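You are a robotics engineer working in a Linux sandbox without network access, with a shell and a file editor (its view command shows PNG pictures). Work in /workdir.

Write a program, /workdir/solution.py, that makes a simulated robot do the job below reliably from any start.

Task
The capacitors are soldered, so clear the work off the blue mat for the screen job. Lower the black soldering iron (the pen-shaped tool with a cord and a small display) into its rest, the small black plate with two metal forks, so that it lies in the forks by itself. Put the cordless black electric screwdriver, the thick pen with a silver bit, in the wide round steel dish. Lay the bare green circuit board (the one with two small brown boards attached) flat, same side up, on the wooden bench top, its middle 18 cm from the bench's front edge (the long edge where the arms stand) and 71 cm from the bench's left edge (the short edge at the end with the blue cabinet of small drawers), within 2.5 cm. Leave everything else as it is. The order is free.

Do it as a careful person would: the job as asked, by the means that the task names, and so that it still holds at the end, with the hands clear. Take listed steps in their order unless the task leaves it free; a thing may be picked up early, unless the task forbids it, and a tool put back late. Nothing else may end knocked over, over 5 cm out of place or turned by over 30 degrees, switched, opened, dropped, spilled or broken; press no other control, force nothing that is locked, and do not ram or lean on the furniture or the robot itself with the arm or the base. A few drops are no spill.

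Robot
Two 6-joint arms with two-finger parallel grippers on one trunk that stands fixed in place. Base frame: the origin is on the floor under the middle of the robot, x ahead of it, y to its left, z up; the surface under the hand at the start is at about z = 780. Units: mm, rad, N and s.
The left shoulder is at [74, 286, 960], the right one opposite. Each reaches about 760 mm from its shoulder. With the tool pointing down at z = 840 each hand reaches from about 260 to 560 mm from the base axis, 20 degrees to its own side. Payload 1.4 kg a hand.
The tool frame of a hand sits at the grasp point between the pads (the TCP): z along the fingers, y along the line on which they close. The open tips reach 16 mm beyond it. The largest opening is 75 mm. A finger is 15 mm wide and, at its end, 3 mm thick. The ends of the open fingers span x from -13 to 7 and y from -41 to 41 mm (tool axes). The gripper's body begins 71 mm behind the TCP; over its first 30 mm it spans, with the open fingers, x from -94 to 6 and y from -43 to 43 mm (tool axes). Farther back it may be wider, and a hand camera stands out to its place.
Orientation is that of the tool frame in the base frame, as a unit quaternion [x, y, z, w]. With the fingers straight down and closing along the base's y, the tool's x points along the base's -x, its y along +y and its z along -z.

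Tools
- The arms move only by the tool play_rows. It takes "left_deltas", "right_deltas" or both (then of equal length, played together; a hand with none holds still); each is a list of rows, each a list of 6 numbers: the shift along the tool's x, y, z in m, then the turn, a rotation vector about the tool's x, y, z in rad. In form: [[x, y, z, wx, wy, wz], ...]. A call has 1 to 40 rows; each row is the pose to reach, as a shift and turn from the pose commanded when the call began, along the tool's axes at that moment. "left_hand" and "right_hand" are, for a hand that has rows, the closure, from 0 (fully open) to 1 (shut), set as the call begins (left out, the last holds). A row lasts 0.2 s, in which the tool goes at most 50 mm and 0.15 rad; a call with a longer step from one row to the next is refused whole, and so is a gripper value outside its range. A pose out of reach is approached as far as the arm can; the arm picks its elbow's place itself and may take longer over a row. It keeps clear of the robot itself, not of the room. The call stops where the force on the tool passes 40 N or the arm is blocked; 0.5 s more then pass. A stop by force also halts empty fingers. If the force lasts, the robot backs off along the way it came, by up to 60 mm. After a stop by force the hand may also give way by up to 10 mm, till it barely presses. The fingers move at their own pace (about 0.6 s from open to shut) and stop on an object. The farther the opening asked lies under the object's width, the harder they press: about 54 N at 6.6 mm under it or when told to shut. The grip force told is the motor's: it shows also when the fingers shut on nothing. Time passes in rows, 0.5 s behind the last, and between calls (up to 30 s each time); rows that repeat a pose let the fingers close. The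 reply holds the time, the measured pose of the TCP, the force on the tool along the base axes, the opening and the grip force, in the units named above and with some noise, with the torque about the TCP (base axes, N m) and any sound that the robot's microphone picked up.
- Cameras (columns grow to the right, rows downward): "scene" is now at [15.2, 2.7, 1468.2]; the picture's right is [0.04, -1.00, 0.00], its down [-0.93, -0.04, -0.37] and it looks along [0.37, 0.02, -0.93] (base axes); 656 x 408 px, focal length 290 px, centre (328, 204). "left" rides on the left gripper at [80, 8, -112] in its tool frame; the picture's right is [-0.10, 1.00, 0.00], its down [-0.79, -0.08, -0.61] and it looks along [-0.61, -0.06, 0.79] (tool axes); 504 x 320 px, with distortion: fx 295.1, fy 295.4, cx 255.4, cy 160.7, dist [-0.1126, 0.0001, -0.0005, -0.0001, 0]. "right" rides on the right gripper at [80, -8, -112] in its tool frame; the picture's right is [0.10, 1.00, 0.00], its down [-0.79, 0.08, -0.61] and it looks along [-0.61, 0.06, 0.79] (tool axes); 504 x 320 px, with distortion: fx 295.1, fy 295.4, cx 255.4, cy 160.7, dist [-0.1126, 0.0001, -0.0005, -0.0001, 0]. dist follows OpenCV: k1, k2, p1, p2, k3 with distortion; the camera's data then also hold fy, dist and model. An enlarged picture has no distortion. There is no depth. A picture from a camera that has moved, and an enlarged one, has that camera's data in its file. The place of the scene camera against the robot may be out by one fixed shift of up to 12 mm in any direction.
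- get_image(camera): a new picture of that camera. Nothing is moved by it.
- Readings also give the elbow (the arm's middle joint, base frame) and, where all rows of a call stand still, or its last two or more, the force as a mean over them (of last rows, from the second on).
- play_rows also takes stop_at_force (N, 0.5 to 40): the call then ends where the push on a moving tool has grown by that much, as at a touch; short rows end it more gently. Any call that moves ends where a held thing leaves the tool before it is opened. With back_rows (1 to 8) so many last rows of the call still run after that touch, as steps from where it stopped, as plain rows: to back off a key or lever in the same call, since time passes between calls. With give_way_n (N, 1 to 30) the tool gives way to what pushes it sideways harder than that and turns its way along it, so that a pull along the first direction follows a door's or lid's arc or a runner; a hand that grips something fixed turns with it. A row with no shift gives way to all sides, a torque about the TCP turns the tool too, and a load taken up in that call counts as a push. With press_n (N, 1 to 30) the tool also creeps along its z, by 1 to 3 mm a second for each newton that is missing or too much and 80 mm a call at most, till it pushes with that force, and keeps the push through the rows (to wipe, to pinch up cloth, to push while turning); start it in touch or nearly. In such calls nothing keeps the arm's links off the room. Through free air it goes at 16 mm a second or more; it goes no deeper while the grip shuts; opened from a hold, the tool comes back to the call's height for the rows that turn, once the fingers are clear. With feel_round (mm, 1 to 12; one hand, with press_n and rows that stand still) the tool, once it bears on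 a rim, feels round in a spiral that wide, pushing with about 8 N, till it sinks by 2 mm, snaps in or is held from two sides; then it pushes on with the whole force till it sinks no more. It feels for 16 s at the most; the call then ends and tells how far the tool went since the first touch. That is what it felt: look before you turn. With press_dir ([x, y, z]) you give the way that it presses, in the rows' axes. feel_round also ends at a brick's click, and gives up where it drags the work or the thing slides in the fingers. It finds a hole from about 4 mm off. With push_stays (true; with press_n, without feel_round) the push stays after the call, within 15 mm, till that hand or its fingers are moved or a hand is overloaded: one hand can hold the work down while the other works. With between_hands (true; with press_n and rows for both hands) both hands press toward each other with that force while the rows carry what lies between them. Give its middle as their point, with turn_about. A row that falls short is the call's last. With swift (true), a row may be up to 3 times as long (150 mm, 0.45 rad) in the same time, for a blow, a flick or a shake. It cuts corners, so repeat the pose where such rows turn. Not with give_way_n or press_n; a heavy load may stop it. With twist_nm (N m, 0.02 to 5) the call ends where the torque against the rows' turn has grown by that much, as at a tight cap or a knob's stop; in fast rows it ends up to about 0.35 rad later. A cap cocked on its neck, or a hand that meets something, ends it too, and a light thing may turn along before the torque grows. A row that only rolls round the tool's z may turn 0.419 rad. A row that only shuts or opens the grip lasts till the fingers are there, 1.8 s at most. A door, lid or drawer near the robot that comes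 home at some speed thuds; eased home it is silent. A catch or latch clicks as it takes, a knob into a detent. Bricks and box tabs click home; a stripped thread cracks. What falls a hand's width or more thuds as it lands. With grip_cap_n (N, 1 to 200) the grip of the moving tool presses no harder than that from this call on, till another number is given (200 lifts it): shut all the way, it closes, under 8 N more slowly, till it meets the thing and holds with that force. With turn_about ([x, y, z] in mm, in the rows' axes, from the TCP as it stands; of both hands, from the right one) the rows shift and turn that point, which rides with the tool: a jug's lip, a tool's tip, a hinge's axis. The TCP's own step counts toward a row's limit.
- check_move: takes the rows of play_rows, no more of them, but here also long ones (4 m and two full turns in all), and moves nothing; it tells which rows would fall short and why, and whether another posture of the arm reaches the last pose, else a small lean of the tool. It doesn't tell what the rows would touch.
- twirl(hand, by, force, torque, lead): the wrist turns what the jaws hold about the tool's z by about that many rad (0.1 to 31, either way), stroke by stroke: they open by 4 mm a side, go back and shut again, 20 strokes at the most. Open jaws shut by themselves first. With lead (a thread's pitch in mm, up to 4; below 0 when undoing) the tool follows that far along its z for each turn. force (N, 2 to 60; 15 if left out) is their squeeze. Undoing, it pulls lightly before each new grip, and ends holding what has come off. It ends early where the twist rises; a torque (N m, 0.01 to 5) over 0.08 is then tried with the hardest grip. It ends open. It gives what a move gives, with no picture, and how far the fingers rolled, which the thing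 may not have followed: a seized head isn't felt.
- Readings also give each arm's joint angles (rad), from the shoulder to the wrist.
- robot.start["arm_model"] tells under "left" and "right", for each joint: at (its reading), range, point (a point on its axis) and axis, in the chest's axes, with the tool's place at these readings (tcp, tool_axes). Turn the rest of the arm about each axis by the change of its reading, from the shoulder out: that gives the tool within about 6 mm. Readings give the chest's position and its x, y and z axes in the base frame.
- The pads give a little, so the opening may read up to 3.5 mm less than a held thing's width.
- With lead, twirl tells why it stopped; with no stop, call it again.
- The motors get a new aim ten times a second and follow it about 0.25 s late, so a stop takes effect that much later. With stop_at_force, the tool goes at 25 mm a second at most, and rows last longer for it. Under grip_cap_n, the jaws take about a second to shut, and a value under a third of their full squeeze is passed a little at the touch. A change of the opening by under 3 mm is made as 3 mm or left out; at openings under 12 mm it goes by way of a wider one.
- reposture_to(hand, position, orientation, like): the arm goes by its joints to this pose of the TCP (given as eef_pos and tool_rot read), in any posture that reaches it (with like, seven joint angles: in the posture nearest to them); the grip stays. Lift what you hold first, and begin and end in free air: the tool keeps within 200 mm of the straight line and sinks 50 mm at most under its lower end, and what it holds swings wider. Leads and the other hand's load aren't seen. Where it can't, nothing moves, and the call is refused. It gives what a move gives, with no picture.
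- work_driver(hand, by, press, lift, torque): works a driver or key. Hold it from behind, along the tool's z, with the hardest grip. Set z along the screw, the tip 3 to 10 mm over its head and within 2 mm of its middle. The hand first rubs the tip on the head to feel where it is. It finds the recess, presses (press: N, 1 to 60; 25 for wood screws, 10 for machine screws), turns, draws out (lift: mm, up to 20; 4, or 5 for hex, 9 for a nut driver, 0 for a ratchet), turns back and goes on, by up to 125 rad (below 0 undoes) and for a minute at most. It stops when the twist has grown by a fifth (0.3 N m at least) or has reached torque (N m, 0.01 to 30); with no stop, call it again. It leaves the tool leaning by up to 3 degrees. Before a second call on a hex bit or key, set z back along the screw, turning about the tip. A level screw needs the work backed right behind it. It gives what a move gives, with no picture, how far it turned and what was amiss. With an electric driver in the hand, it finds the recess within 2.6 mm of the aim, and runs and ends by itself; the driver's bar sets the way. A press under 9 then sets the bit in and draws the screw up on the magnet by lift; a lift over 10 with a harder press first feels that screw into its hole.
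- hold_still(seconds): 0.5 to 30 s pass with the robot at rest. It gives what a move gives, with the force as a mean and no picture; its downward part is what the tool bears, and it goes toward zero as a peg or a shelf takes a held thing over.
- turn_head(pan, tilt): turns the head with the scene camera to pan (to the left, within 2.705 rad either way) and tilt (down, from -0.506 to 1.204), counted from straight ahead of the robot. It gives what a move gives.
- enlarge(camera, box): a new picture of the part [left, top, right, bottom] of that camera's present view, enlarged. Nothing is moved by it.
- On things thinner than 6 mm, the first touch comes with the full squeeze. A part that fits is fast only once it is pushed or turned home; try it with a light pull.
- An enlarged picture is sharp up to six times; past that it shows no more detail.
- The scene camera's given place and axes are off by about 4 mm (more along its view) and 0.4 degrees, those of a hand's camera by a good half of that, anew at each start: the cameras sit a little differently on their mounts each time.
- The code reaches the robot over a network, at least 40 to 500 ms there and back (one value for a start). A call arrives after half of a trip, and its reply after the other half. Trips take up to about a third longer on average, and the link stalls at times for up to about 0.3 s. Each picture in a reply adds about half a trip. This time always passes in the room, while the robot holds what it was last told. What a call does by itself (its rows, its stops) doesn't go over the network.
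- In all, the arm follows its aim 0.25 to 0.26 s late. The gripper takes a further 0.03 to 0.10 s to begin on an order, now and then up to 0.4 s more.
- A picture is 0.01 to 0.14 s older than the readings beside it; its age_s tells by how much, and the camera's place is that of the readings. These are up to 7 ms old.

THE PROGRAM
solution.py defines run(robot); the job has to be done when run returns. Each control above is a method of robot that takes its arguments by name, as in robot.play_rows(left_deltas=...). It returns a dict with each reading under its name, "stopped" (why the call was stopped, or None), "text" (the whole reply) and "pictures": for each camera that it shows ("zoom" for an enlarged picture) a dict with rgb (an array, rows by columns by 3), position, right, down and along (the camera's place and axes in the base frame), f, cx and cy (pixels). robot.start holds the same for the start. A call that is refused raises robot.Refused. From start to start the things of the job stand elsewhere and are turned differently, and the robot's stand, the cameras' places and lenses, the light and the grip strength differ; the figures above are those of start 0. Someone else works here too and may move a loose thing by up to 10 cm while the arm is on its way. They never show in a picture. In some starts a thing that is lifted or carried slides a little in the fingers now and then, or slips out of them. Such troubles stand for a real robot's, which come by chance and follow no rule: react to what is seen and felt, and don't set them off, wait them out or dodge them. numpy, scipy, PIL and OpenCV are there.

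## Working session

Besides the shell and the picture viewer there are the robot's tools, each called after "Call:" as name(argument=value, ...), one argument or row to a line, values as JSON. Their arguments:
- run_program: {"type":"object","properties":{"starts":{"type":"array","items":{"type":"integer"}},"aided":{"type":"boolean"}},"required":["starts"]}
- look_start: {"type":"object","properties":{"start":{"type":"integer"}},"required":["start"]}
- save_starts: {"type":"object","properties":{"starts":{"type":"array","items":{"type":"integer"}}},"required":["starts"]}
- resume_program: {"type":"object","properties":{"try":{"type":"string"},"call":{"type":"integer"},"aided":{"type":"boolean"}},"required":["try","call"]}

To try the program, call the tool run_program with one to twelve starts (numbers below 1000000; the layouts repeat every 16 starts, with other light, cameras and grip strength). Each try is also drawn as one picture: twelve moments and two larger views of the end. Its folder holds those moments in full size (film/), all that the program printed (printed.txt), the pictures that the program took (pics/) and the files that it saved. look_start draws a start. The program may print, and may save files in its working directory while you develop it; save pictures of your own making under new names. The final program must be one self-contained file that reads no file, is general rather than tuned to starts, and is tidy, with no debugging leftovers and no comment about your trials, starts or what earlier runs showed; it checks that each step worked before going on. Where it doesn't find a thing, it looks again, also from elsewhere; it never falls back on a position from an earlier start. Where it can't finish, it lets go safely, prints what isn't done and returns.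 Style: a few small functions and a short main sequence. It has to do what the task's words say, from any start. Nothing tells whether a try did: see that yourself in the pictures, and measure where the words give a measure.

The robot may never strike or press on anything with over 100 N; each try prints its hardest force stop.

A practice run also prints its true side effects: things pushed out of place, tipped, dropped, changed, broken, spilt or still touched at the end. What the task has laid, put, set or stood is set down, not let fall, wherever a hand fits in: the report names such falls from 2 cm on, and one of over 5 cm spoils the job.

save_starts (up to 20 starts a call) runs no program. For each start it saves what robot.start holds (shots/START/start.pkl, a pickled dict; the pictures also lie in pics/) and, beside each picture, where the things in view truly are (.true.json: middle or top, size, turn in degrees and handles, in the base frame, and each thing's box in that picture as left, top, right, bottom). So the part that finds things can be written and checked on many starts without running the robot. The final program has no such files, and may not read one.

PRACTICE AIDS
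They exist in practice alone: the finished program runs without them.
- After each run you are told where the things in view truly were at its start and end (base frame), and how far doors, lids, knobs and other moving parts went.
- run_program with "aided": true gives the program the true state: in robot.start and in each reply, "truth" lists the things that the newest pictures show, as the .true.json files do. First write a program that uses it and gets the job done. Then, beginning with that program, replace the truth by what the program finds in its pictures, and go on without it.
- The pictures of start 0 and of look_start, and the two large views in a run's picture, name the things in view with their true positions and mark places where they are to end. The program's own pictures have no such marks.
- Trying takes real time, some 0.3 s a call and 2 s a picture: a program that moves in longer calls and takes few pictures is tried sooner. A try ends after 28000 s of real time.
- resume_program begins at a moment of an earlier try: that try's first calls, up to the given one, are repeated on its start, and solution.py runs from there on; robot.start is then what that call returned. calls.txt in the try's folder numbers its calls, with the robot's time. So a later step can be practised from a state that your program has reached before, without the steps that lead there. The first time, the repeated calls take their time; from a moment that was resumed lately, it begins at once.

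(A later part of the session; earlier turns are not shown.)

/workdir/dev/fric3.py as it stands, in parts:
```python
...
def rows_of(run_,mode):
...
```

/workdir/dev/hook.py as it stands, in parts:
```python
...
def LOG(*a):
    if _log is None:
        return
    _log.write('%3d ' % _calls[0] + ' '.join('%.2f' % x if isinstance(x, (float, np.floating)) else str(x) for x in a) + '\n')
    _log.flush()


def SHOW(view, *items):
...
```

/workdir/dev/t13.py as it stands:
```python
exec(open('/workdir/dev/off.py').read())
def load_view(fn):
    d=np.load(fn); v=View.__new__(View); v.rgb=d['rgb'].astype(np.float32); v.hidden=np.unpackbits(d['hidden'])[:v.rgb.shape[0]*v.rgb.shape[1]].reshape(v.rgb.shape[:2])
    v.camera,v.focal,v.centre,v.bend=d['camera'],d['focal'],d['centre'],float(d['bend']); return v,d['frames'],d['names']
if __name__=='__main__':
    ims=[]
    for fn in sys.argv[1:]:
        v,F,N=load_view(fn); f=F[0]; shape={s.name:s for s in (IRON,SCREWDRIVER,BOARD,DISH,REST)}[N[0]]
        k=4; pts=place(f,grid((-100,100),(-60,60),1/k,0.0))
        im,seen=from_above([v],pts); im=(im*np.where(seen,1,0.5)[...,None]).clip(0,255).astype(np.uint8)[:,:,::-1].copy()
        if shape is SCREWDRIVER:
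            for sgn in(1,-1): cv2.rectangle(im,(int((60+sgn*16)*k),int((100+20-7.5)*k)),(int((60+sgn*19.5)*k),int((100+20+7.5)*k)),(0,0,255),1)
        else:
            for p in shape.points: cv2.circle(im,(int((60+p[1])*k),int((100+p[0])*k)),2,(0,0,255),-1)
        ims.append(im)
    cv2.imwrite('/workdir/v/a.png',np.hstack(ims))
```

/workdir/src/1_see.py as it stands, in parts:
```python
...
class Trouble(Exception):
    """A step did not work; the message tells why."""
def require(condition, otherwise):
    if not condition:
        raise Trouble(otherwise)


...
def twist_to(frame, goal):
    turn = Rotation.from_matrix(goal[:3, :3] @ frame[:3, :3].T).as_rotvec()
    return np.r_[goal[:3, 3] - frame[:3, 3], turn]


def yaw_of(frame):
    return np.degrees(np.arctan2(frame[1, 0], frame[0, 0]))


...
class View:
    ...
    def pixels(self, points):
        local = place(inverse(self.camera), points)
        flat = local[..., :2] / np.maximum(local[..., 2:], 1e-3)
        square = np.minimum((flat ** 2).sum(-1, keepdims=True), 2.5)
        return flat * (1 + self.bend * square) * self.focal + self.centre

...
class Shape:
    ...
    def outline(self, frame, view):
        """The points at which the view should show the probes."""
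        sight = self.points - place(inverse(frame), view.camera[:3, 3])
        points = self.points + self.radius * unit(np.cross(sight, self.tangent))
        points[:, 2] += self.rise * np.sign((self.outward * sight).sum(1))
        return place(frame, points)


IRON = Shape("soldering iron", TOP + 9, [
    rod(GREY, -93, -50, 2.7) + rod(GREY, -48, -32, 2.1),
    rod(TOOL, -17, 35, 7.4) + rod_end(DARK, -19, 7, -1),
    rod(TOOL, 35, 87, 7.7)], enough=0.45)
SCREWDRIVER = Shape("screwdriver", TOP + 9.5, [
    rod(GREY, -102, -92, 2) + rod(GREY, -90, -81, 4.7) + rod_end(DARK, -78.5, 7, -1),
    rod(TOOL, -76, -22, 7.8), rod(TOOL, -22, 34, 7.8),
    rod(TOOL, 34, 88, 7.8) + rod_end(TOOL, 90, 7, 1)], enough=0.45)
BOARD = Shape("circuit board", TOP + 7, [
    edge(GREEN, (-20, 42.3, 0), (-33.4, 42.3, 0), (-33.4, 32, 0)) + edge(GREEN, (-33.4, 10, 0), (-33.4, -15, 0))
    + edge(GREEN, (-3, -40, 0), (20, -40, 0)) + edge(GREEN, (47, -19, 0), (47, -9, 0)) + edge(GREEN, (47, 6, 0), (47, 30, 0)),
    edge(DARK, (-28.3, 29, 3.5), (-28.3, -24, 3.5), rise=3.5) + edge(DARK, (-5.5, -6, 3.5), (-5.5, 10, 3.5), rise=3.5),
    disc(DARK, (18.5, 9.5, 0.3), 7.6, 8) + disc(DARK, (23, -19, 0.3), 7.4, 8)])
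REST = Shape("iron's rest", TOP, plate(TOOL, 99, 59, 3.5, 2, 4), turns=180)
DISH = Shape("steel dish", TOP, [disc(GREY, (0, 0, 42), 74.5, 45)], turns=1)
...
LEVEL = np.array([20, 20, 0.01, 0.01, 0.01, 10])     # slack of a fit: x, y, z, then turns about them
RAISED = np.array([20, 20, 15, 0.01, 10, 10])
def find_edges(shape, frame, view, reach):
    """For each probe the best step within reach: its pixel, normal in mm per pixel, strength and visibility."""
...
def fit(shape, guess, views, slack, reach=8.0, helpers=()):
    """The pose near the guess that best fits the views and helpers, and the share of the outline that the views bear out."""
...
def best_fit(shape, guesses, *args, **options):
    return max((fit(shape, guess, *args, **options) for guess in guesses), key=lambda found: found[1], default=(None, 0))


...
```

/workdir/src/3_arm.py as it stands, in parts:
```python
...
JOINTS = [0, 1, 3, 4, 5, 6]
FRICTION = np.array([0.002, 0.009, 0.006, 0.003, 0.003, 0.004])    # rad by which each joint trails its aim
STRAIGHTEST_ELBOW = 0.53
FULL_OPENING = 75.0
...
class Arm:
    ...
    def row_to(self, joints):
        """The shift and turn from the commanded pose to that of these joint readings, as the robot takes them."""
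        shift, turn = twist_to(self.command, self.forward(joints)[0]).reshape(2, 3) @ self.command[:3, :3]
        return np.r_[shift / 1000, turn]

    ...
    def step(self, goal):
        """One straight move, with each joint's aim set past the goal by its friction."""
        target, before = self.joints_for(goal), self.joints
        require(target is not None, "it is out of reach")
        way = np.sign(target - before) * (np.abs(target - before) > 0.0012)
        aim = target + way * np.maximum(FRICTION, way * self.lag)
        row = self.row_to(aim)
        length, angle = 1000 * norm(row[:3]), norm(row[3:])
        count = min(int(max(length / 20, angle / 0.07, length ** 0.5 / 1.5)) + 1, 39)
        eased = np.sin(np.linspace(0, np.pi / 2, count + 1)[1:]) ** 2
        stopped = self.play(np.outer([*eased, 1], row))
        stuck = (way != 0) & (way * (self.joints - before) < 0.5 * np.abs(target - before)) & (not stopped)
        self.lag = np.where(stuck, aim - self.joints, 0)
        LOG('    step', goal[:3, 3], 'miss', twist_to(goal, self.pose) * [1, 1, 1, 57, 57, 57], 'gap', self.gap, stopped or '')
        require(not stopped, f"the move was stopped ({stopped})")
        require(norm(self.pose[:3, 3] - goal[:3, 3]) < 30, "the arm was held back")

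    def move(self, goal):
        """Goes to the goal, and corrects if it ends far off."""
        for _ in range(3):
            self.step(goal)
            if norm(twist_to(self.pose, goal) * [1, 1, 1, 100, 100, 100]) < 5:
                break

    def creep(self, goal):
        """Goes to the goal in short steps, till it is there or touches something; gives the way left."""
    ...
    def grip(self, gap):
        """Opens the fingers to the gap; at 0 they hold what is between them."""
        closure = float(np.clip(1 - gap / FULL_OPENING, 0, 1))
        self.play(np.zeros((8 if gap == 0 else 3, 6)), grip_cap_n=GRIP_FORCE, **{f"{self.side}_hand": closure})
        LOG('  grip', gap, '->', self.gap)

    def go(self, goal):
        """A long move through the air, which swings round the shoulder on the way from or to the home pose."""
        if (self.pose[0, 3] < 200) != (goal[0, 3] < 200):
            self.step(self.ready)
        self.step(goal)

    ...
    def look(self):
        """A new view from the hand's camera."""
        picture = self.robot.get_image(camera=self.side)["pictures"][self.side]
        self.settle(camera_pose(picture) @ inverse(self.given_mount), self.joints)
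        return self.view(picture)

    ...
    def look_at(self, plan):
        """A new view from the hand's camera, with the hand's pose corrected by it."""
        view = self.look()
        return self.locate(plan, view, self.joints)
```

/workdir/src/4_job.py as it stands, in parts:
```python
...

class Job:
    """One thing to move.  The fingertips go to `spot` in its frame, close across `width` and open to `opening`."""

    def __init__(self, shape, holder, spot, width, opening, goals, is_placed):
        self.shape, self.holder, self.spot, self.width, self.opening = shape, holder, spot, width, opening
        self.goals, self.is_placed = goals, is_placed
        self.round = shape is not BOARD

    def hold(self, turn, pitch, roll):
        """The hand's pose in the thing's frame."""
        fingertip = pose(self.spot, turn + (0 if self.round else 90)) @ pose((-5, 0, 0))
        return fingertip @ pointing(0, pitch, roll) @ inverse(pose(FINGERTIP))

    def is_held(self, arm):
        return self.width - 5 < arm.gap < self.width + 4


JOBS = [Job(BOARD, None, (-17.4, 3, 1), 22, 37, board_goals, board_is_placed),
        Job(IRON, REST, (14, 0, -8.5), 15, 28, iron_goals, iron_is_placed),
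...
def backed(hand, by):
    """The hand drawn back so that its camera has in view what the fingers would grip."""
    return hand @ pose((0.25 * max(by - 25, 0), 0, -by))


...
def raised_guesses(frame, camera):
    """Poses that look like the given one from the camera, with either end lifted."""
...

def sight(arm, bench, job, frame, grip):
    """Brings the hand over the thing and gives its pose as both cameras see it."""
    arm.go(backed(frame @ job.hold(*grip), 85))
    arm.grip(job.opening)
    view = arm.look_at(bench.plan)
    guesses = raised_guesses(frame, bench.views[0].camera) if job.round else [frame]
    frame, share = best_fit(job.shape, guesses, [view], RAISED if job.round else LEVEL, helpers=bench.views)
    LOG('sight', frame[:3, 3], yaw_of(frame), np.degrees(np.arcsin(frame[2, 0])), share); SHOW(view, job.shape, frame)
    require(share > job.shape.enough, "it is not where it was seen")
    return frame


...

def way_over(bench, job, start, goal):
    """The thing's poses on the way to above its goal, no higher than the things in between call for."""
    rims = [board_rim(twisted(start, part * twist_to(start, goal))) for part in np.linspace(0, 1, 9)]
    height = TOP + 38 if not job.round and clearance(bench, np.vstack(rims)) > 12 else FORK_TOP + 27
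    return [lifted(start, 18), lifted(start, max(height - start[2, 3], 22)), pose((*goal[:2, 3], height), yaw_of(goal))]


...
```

View /workdir/v/a.png

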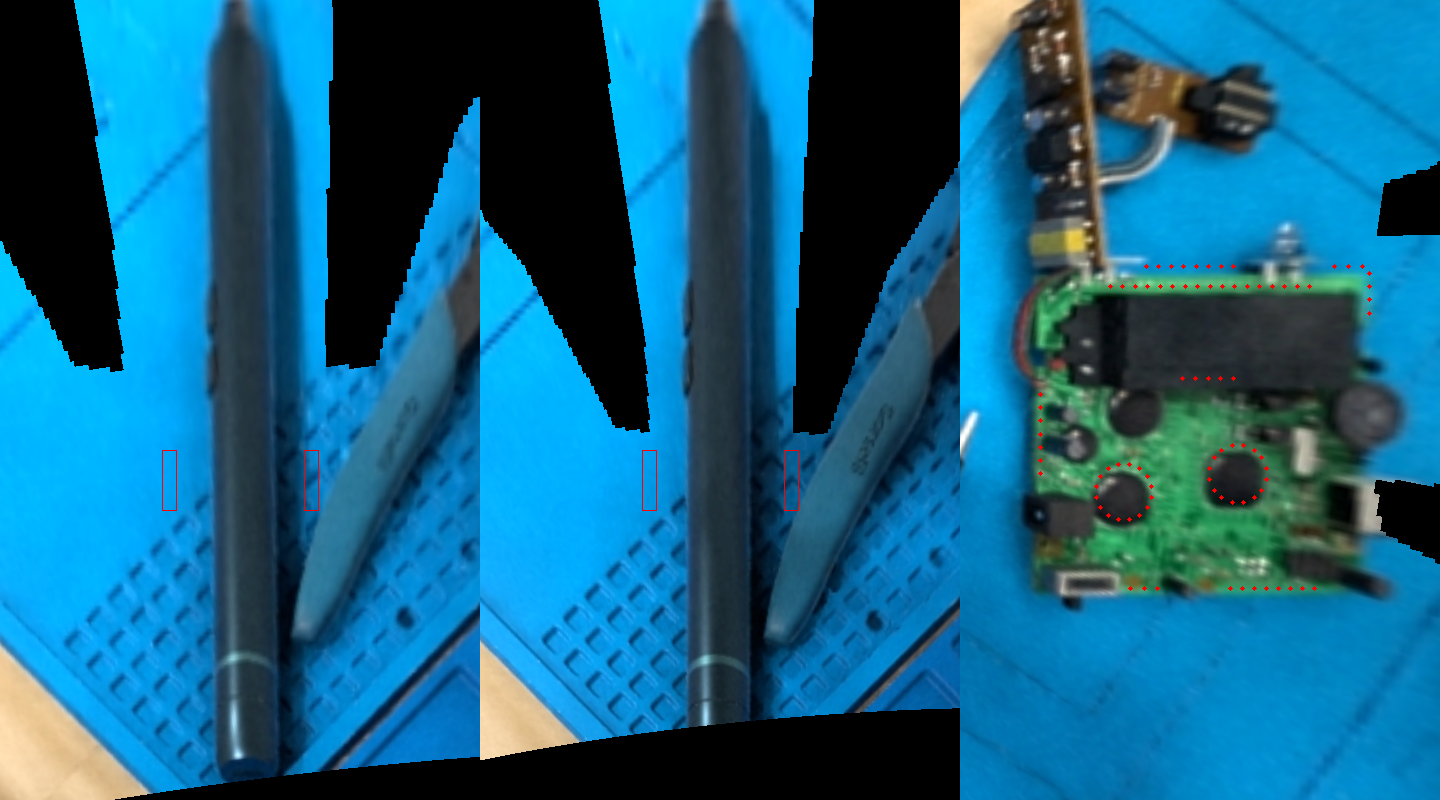

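```bash
cd /workdir; grep -ho "\"name\": \"[^\"]*\(driver\|iron\)[^\"]*\"" shots/*/pics/*.true.json | sort | uniq -c; cat > dev/t14.py <<'EOF'
exec(open('/workdir/dev/t13.py').read().split("if __name__")[0])
import re
for run_ in sys.argv[1:]:
    L=[l.split() for l in open(run_+'/log.txt') if re.match(r'\s*\d+ (sight|near) ',l)]
    seen={}
    for l in L:
        fn=glob.glob(run_+'/view_*_c%03d.npz'%int(l[0]))[0]; v,F,N=load_view(fn); shape={s.name:s for s in (IRON,SCREWDRIVER,BOARD)}[N[0]]
        key=(shape.name,l[1]); seen[key]=seen.get(key,0)+1
        if seen[key]>1: continue
        f,share=fit(shape,F[0],[v],LEVEL*[0.02 if shape is not BOARD else 1,1,1,1,1,1],6)
        at,n,drop,sn=find_edges(shape,f,v,2.5); miss=((v.pixels(shape.outline(f,v))-at)*n).sum(1); good=sn&(drop>0.18)&(abs(miss)<1.6)
        print(run_[-7:],l[0],l[1],shape.name[:9],'was',l[-1],'now %.2f'%share,twist_to(F[0],f)[:2],[ '%d/%d/%d'%(good[p].sum(),sn[p].sum(),len(p)) for p in shape.parts])
EOF
python3 dev/t14.py runs/012_start*
```

```text
     48 "name": "electric screwdriver"
     48 "name": "soldering iron cradle"
     48 "name": "soldering iron rest"
     48 "name": "soldering iron"
start10 21 sight circuit b was 0.83 now 0.87 [-0.17 -1.72] ['33/33/33', '18/22/22', '30/32/32']
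start10 27 near circuit b was 0.95 now 0.95 [-0.01 -0.  ] ['33/33/33', '21/22/22', '29/31/32']
start10 71 sight soldering was 0.76 now 0.75 [-0.01 -0.14] ['38/38/38', '39/39/39', '20/34/34']
start10 77 near soldering was 0.75 now 0.75 [-0.01 -0.07] ['38/38/38', '39/39/39', '18/29/34']
start10 195 sight screwdriv was 0.67 now 0.68 [ 0.17 -0.1 ] ['16/17/17', '29/36/36', '33/36/36', '19/36/41']
start10 203 near screwdriv was 0.68 now 0.70 [0.02 0.03] ['14/17/17', '29/36/36', '34/36/36', '21/35/41']
start13 21 sight circuit b was 0.84 now 0.89 [-1.19 -1.42] ['33/33/33', '19/22/22', '29/32/32']
start13 27 near circuit b was 0.86 now 0.86 [-0.06 -0.05] ['33/33/33', '18/22/22', '29/32/32']
start13 108 sight soldering was 0.91 now 0.91 [-0.15 -0.11] ['37/38/38', '38/39/39', '30/34/34']
start13 114 near soldering was 0.98 now 0.98 [-0.   -0.14] ['38/38/38', '39/39/39', '26/27/34']
start13 156 sight screwdriv was 0.64 now 0.62 [ 0.28 -0.14] ['17/17/17', '23/36/36', '26/36/36', '17/31/41']
start13 162 near screwdriv was 0.63 now 0.66 [0.06 0.07] ['16/17/17', '22/36/36', '26/36/36', '20/32/41']
_start2 21 sight circuit b was 0.48 now 0.90 [-0.09 -2.18] ['33/33/33', '19/22/22', '30/32/32']
_start5 21 sight circuit b was 0.90 now 0.90 [ 0.16 -0.41] ['33/33/33', '19/22/22', '30/32/32']
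_start5 27 near circuit b was 0.95 now 0.95 [-0.05 -0.01] ['33/33/33', '21/22/22', '27/29/32']
_start5 68 sight soldering was 0.90 now 0.90 [-0.14 -0.12] ['38/38/38', '39/39/39', '29/34/34']
_start5 74 near soldering was 0.93 now 0.94 [-0.01 -0.05] ['35/38/38', '36/39/39', '34/34/34']
_start5 116 sight screwdriv was 0.63 now 0.54 [ 0.82 -0.79] ['13/17/17', '20/36/36', '18/36/36', '18/36/41']
_start5 122 near screwdriv was 0.51 now 0.51 [0.05 0.04] ['10/17/17', '18/36/36', '18/36/36', '16/31/41']
_start6 21 sight circuit b was 0.84 now 0.82 [-1.22 -1.62] ['33/33/33', '17/22/22', '27/32/32']
_start6 27 near circuit b was 0.85 now 0.85 [-0.02  0.  ] ['31/33/33', '17/22/22', '29/32/32']
_start6 120 sight soldering was 0.76 now 0.73 [-0.1  -0.14] ['38/38/38', '39/39/39', '20/34/34']
_start6 126 near soldering was 0.71 now 0.71 [-0.   -0.15] ['38/38/38', '39/39/39', '14/25/34']
_start6 166 sight screwdriv was 0.65 now 0.62 [ 0.2  -0.09] ['15/17/17', '32/36/36', '21/36/36', '18/31/41']
_start6 172 near screwdriv was 0.67 now 0.66 [0.04 0.04] ['15/17/17', '28/36/36', '23/36/36', '21/31/41']
_start8 21 sight circuit b was 0.87 now 0.90 [ 0.35 -0.95] ['31/31/33', '19/22/22', '30/32/32']
_start8 27 near circuit b was 0.96 now 0.96 [0.   0.01] ['30/30/33', '21/22/22', '28/29/32']
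_start8 72 sight soldering was 0.90 now 0.86 [ 0.05 -0.07] ['38/38/38', '34/39/39', '28/34/34']
_start8 78 near soldering was 0.78 now 0.78 [-0.02 -0.03] ['37/38/38', '34/39/39', '29/34/34']
_start8 121 sight screwdriv was 0.58 now 0.52 [ 0.16 -0.23] ['11/17/17', '20/36/36', '19/36/36', '23/41/41']
_start8 131 near screwdriv was 0.59 now 0.59 [0.06 0.04] ['12/17/17', '25/36/36', '23/36/36', '20/36/41']
```

```bash
cd /workdir; for r in 012_start10 012_start13; do grep -B4 -A3 "grip 0 " runs/$r/log.txt | grep -v "TRUTH\|check\|TEXT" | sed 's/  */ /g' | cut -c1-120 | awk '/^--/{print "--";next} {print}' | grep -A4 -B2 "grip 0" ; done | head -90; grep -h "TEXT" runs/012_start1[03]/log.txt | cut -c1-200
```

```text
 36 step [544.3 93.3 805.1] miss [ 0.2 -0.4 -1.8 -0.3 -0.2 0.1] gap 36.00 
 38 step [544.6 93.1 803.5] miss [ 0.1 -0.1 0. -0.1 -0. -0. ] gap 36.00 
 39 grip 0 -> 22.10
 40 step [541.9 91.8 822.6] miss [-2.6 2.4 -4. 0.3 0.7 -0. ] gap 22.10 
 41 step [538.6 91.3 835.8] miss [-2.1 1. -6.3 0.3 1. 0.2] gap 22.10 
 42 step [346.1 196.3 836.1] miss [ 0. -0.6 1.1 -0. -0.4 -0.1] gap 22.10 
--
--
 83 step [513.5 -71.4 807.8] miss [-0.5 -0.9 -0.2 0.1 0. -0.1] gap 28.60 
 85 step [514.5 -71.9 807.7] miss [ 0.2 0.3 2.4 0. -0.1 -0.1] gap 28.60 
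 86 grip 0 -> 13.70
 87 step [510.8 -71. 828.2] miss [-0.1 -1.3 -6.9 -0.2 0.5 -0.1] gap 13.70 
 88 step [502.5 -70.1 861.6] miss [-1.7 0.2 -3.5 -0.2 0.6 0. ] gap 0.00 stopped in row 5 (right hand): the held thing le
--
119 step [498.4 -73. 813.2] miss [ 0.8 -0.6 1. 0. 0. -0.1] gap 28.10 
--
121 step [498.3 -71.6 807.3] miss [-1.1 -1.2 0.2 0. -0. 0.2] gap 28.10 
123 step [498.9 -72.5 807.3] miss [-1.1 -1.1 0.8 -0. 0.1 -0.1] gap 28.10 
124 grip 0 -> 14.20
125 step [494.2 -73.2 827.6] miss [-2.8 -2.9 -8. -0.6 1.2 0.1] gap 14.20 
126 step [485.7 -72.3 861.8] miss [ 0.6 -2.4 -7.1 -0.1 0.5 -0.4] gap 0.00 stopped in row 5 (right hand): the held thing 
--
156 step [488.3 -75.1 818. ] miss [-2.5 0. -1. -0.4 0.6 0.1] gap 28.10 
--
158 step [488.9 -72.7 806.8] miss [-1.3 -1. -0.7 -0.2 0.1 0.1] gap 28.10 
160 step [489.1 -73.6 805.9] miss [ 0.2 0.4 2.3 0.1 -0.2 -0. ] gap 28.10 
161 grip 0 -> 14.40
162 step [484.2 -73.9 825.9] miss [-2.9 -1.7 -8.4 -0.7 1.3 0.2] gap 14.20 
163 step [475.3 -72.9 861.6] miss [ 2.2 -0.4 4.9 0.2 -0.5 -0.2] gap 14.20 
164 step [ 406.8 -167.4 859.6] miss [-1.1 1.1 -2.7 -0.4 0.6 0.2] gap 14.20 
 35 step [550.1 42.5 804.6] miss [-0.2 0.9 0.6 0. -0.1 0. ] gap 36.30 
 37 step [550.5 43.4 805.3] miss [ 0.4 0.2 -0.5 0. 0. 0.1] gap 36.30 
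 38 grip 0 -> 21.80
 39 step [546.6 44. 823.3] miss [-1.9 -1.3 -6.5 -0.4 0.8 -0.1] gap 0.00 stopped in row 5 (right hand): the held thing le
 40 step [544.8 42.7 816.8] miss [-0.3 0.1 -0.4 -0. -0. 0.1] gap 0.00 
--
 70 step [542.7 37.6 809.5] miss [ 0.3 0.7 1.4 0.1 -0.1 -0. ] gap 37.00 
--
 72 step [545.9 39.5 804.6] miss [ 0.5 0.9 1.6 0.2 -0.1 0. ] gap 37.00 
 74 step [546.7 40.4 806.3] miss [ 0.6 1.1 0.3 0.2 -0.2 0.1] gap 37.00 
 75 grip 0 -> 21.80
 76 step [543. 41. 823.4] miss [-1.7 -2.3 -9.4 -0.6 1. 0.1] gap 21.80 
 77 step [539.9 40.8 835.5] miss [ -5.7 -3.7 -12.9 -1.1 1.5 -0.1] gap 21.80 
 78 step [353.8 144.9 835.6] miss [-1. -0.9 -6.9 -0.4 0.2 0.2] gap 21.80 
--
--
120 step [ 525.9 -120.5 808.3] miss [-1.8 -0.4 -2.3 -0.3 0.4 0.1] gap 28.10 
122 step [ 525.1 -119.5 806.1] miss [-0.6 -1. -0.2 0. 0. 0. ] gap 28.10 
123 grip 0 -> 14.10
124 step [ 520. -119.6 823.8] miss [-0.3 -1. -5. -0.2 0.3 0.1] gap 14.10 
125 step [ 510.7 -117.7 861.9] miss [-3.5 -1.3 -7.5 -0.3 0.8 -0.3] gap 14.10 
126 step [ 417.8 -216.4 859.5] miss [-1.5 -0.1 -2.2 -0.5 0.3 0. ] gap 14.10 
--
--
266 step [ 544.2 -144.4 798.6] miss [-1.5 0.1 1.9 -0.1 0.3 -0.1] gap 31.80 
268 step [ 543.8 -144. 800.8] miss [-1.1 -0.6 0.6 0. 0.2 0. ] gap 31.80 
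269 grip 0 -> 15.20
270 step [ 539.5 -143.3 820.7] miss [-1.5 -0.1 -2.2 -0.2 0.4 0.1] gap 0.00 stopped in row 5 (right hand): the held thing
--
305 step [ 537.1 -143.8 799.1] miss [-0.1 -0.2 1.8 -0. -0.1 0. ] gap 31.80 
306 step [ 537.1 -143.8 799.1] miss [-0.1 -0.4 1.6 -0. -0.1 -0.1] gap 31.80 
307 step [ 537.1 -143.8 799.1] miss [-0.1 -0.6 1.4 -0. -0.1 -0.1] gap 31.80 
309 step [ 537.7 -144. 800.6] miss [-0.5 -0.6 0.6 0. -0. 0.1] gap 31.80 
310 grip 0 -> 15.20
311 step [ 532.6 -143.6 819.7] miss [-2. -1.2 -8.2 -0.3 1. 0.1] gap 15.20 
312 step [ 522.4 -141.3 861.4] miss [-1.4 -1.1 -4.8 -0.3 0.8 0.3] gap 15.20 
313 step [273.5 -72. 861.3] miss [-0.4 -3.2 -1.2 -0.6 0.4 0. ] gap 15.20 
 88 !! TEXT right joints allow a turn about the tool's z of: [3.316, -0.873] | stopped in row 5 (right hand): the held thing left the tool; the commanded pose is now the measured one
126 !! TEXT right joints allow a turn about the tool's z of: [3.316, -0.873] | stopped in row 5 (right hand): the held thing left the tool; the commanded pose is now the measured one
 39 !! TEXT right joints allow a turn about the tool's z of: [1.92, -2.094] | stopped in row 5 (right hand): the held thing left the tool; the commanded pose is now the measured one
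270 !! TEXT right joints allow a turn about the tool's z of: [2.443, -1.571] | stopped in row 5 (right hand): the held thing left the tool; the commanded pose is now the measured one
271 !! TEXT right joints allow a turn about the tool's z of: [2.443, -1.571] | stopped in row 1 (right hand): the held thing left the tool; the commanded pose is now the measured one
```

```bash
cd /workdir; cat > dev/fric5.py <<'EOF'
exec(open('/workdir/dev/fric3.py').read().split("if __name__")[0])
A=[]
for run_ in sys.argv[1:]:
    rows=rows_of(run_,0)
    gaps=[eval(l)[7] for l in open(run_+'/raw.txt')]
    A.append(np.c_[rows,gaps])
r=np.vstack(A); r=r[np.isfinite(r).all(1)]; r=r[r[:,16]<2.5]
print(len(r))
for name,sel in (('empty',r[:,-1]>25),('held',(r[:,-1]<25)&(r[:,-1]>5))):
  for lo,hi in((0.002,0.012),(0.012,0.06),(0.06,9)):
    out=[]
    for k in range(6):
        m=r[:,8+k]; s=''
        for sg in(1,-1):
            a=1000*r[sel&(sg*m>lo)&(sg*m<=hi),2+k]
            s+=' %5.1f(%3.1f)'%(np.median(a),np.median(abs(a-np.median(a)))*1.5) if len(a)>4 else '     -     '
        out.append(s)
    print(name,lo,'|'.join(out))
EOF
python3 dev/fric5.py runs/012_start{5,6,8,10,13} 2>&1 | grep -v Warn
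```

```text
951
empty 0.002    2.7(1.9)  -1.6(2.3)|  10.6(4.5) -15.2(9.9)|   6.0(8.5)  -3.5(8.7)|  -0.1(7.3)  -3.7(7.9)|   1.9(4.8)  -1.6(4.2)|   4.2(3.8)  -3.6(2.8)
empty 0.012    3.0(1.6)  -2.5(1.3)|  10.8(4.3) -17.1(6.6)|   3.2(9.5)  -2.7(9.2)|   0.2(5.7)  -3.0(6.6)|  -4.9(5.1)  -3.1(6.0)|   3.9(2.9)  -6.3(2.9)
empty 0.06    3.3(1.8)  -4.3(3.3)|  10.4(4.9)  -8.5(12.7)|   1.1(6.3)  -6.0(8.2)|   3.6(7.1)  -6.3(6.2)|   5.2(2.6)  -6.4(2.1)|   3.7(4.7)  -6.5(3.7)
held 0.002    2.8(2.5)  -1.8(4.4)|   9.2(4.0)   3.7(7.5)|   2.5(5.5)  -1.1(7.1)|  -2.4(3.5)  -5.8(10.9)|   2.1(2.3)  -1.5(5.6)|   3.9(4.3)  -2.0(2.3)
held 0.012      -          -     |   6.2(4.4) -21.8(6.0)|   2.3(4.2)   1.4(7.2)|   0.6(8.4)  -5.3(5.4)|     -          -     |   4.5(2.1)     -     
held 0.06      -       -6.5(3.8)|     -      -17.8(7.4)|   5.1(3.0)     -     |  -4.6(7.2)  -5.6(5.3)|     -       -9.2(3.3)|     -       -6.4(3.0)
```

```bash
cd /workdir; python3 - <<'EOF'
p='src/3_arm.py'; s=open(p).read()
s=s.replace('''FRICTION = np.array([0.002, 0.009, 0.006, 0.003, 0.003, 0.004])    # rad by which each joint trails its aim
''','''FRICTION = np.array([3, 13, 4.5, 2.5, 3, 4.5]) / 1000    # rad by which each joint trails its aim
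SAG = np.array([0, 3, 0, 1.5, 0, 0]) / 1000              # rad by which it gives way to the arm's weight
''')
s=s.replace("aim = target + way * np.maximum(FRICTION, way * self.lag)","aim = target + way * np.maximum(FRICTION, way * self.lag)")
s=s.replace("row = self.row_to(aim)","row = self.row_to(aim - SAG)")
open(p,'w').write(s)

p='src/1_see.py'; s=open(p).read()
s=s.replace("enough=0.45","enough=0.4")
open(p,'w').write(s)

p='src/4_job.py'; s=open(p).read()
old=s[s.index("class Job"):s.index("    def hold")]
new='''class Job:
    """One thing to move.  The fingertips go to one of the `spots` in its frame, open to `opening` and close across `width`."""

    def __init__(self, shape, holder, spots, width, opening, goals, is_placed):
        self.shape, self.holder, self.width, self.opening = shape, holder, width, opening
        self.goals, self.is_placed, self.spots = goals, is_placed, itertools.cycle(spots)
        self.spot, self.round = next(self.spots), shape is not BOARD

'''
s=s.replace(old,new)
old=s[s.index("JOBS = ["):s.index("TRIES = ")]
new='''JOBS = [Job(BOARD, None, [(-17.4, y, 1) for y in (3, 12, -6)], 22, 37, board_goals, board_is_placed),
        Job(IRON, REST, [(x, 0, -8.5) for x in (14, 27, 6)], 15, 28, iron_goals, iron_is_placed),
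        Job(SCREWDRIVER, DISH, [(x, 0, -6.5) for x in (10, 5, 25)], 16, 28, screwdriver_goals, screwdriver_is_placed)]
'''
s=s.replace(old,new)
old=s[s.index("def sight"):s.index("def way_over")]
new='''def refit(job, frame, view):
    """The thing's pose as the hand's camera sees it; a rod keeps its height and its place along its axis."""
    frame, share = fit(job.shape, frame, [view], LEVEL * [0.02 if job.round else 1, 1, 1, 1, 1, 1], 7)
    LOG('refit', frame[:3, 3], yaw_of(frame), np.degrees(np.arcsin(frame[2, 0])), share); SHOW(view, job.shape, frame)
    require(share > job.shape.enough, "it is not where it was seen")
    return frame


def sight(arm, bench, job, frame, grip):
    """Brings the hand over the thing and gives its pose; a rod's height comes from both cameras."""
    arm.go(backed(frame @ job.hold(*grip), 85))
    arm.grip(job.opening)
    view = arm.look_at(bench.plan)
    if job.round:
        frame, _ = best_fit(job.shape, raised_guesses(frame, bench.views[0].camera), [view], RAISED, helpers=bench.views)
    return refit(job, frame, view)


def take(arm, bench, job, frame, grip):
    """Closes the fingers on the thing, after a last look from just above it."""
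    for by in (55, 38, 27):
        arm.step(backed(frame @ job.hold(*grip), by))
    hand = refit(job, frame, arm.look_at(bench.plan)) @ job.hold(*grip)
    arm.move(backed(hand, 22))
    left = arm.creep(hand)
    LOG('down', left); SHOW(arm.look())
    if left > 4.5:
        job.spot = next(job.spots)
        raise Trouble("the fingers met something on their way down")
    arm.step(arm.pose)
    arm.grip(0)
    require(job.is_held(arm), "it is not between the fingers")


'''
s=s.replace(old,new)
open(p,'w').write(s)
EOF
bash dev/build.sh; cat > dev/sum.py <<'EOF'
import sys,re,glob
for run in sys.argv[1:]:
    out=[]
    for l in open(run+'/log.txt'):
        w=l.split()
        if len(w)<2: out.append(l.strip()); continue
        if w[1]=='refit': out.append('fit'+w[-1][1:])
        elif w[1]=='down': out.append('dn%.1f'%float(w[2]))
        elif w[1]=='choose': 
            c='\n   '+w[0]+' '+w[2][0].upper()+'/'.join(w[3:7])+'>'+w[-1].split('.')[0]
            if out and out[-1].startswith('fit') : c='/'.join(w[4:7])
            out.append(c)
        elif w[1]=='holder': out.append('holder'+w[-1][1:])
        elif w[1]=='in': out.append('hand['+','.join('%.0f'%float(x) for x in re.findall(r'-?\d+\.\d*',l.split('[')[1].split(']')[0]))+']'+w[-1][1:])
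        elif w[1]=='put': out.append('put'+w[-1])
        elif w[1]=='TROUBLE': out.append('TROUBLE('+('slip' if 'left the tool' in l else ' '.join(w[2:])[:60])+')')
        elif w[1]=='DONE': out.append('DONE%d'%(l.count(',')+1 if "[]" not in l else 0))
        elif w[1]=='check' and 'short' in l: out.append('x')
        elif w[1]=='!!' and 'left the tool' not in l: out.append('!!'+w[0]+re.sub(r".*(stopped|out of reach|heard)",r"\1",l.strip())[:50])
        elif w[1]=='match' and float(w[2])<0.4: out.append('nomatch'+w[2])
        elif not w[0].isdigit(): out.append(l.strip()[:100])
    print(run.split('/')[-1],' '.join(out))
EOF
```

```text
(no output)
```

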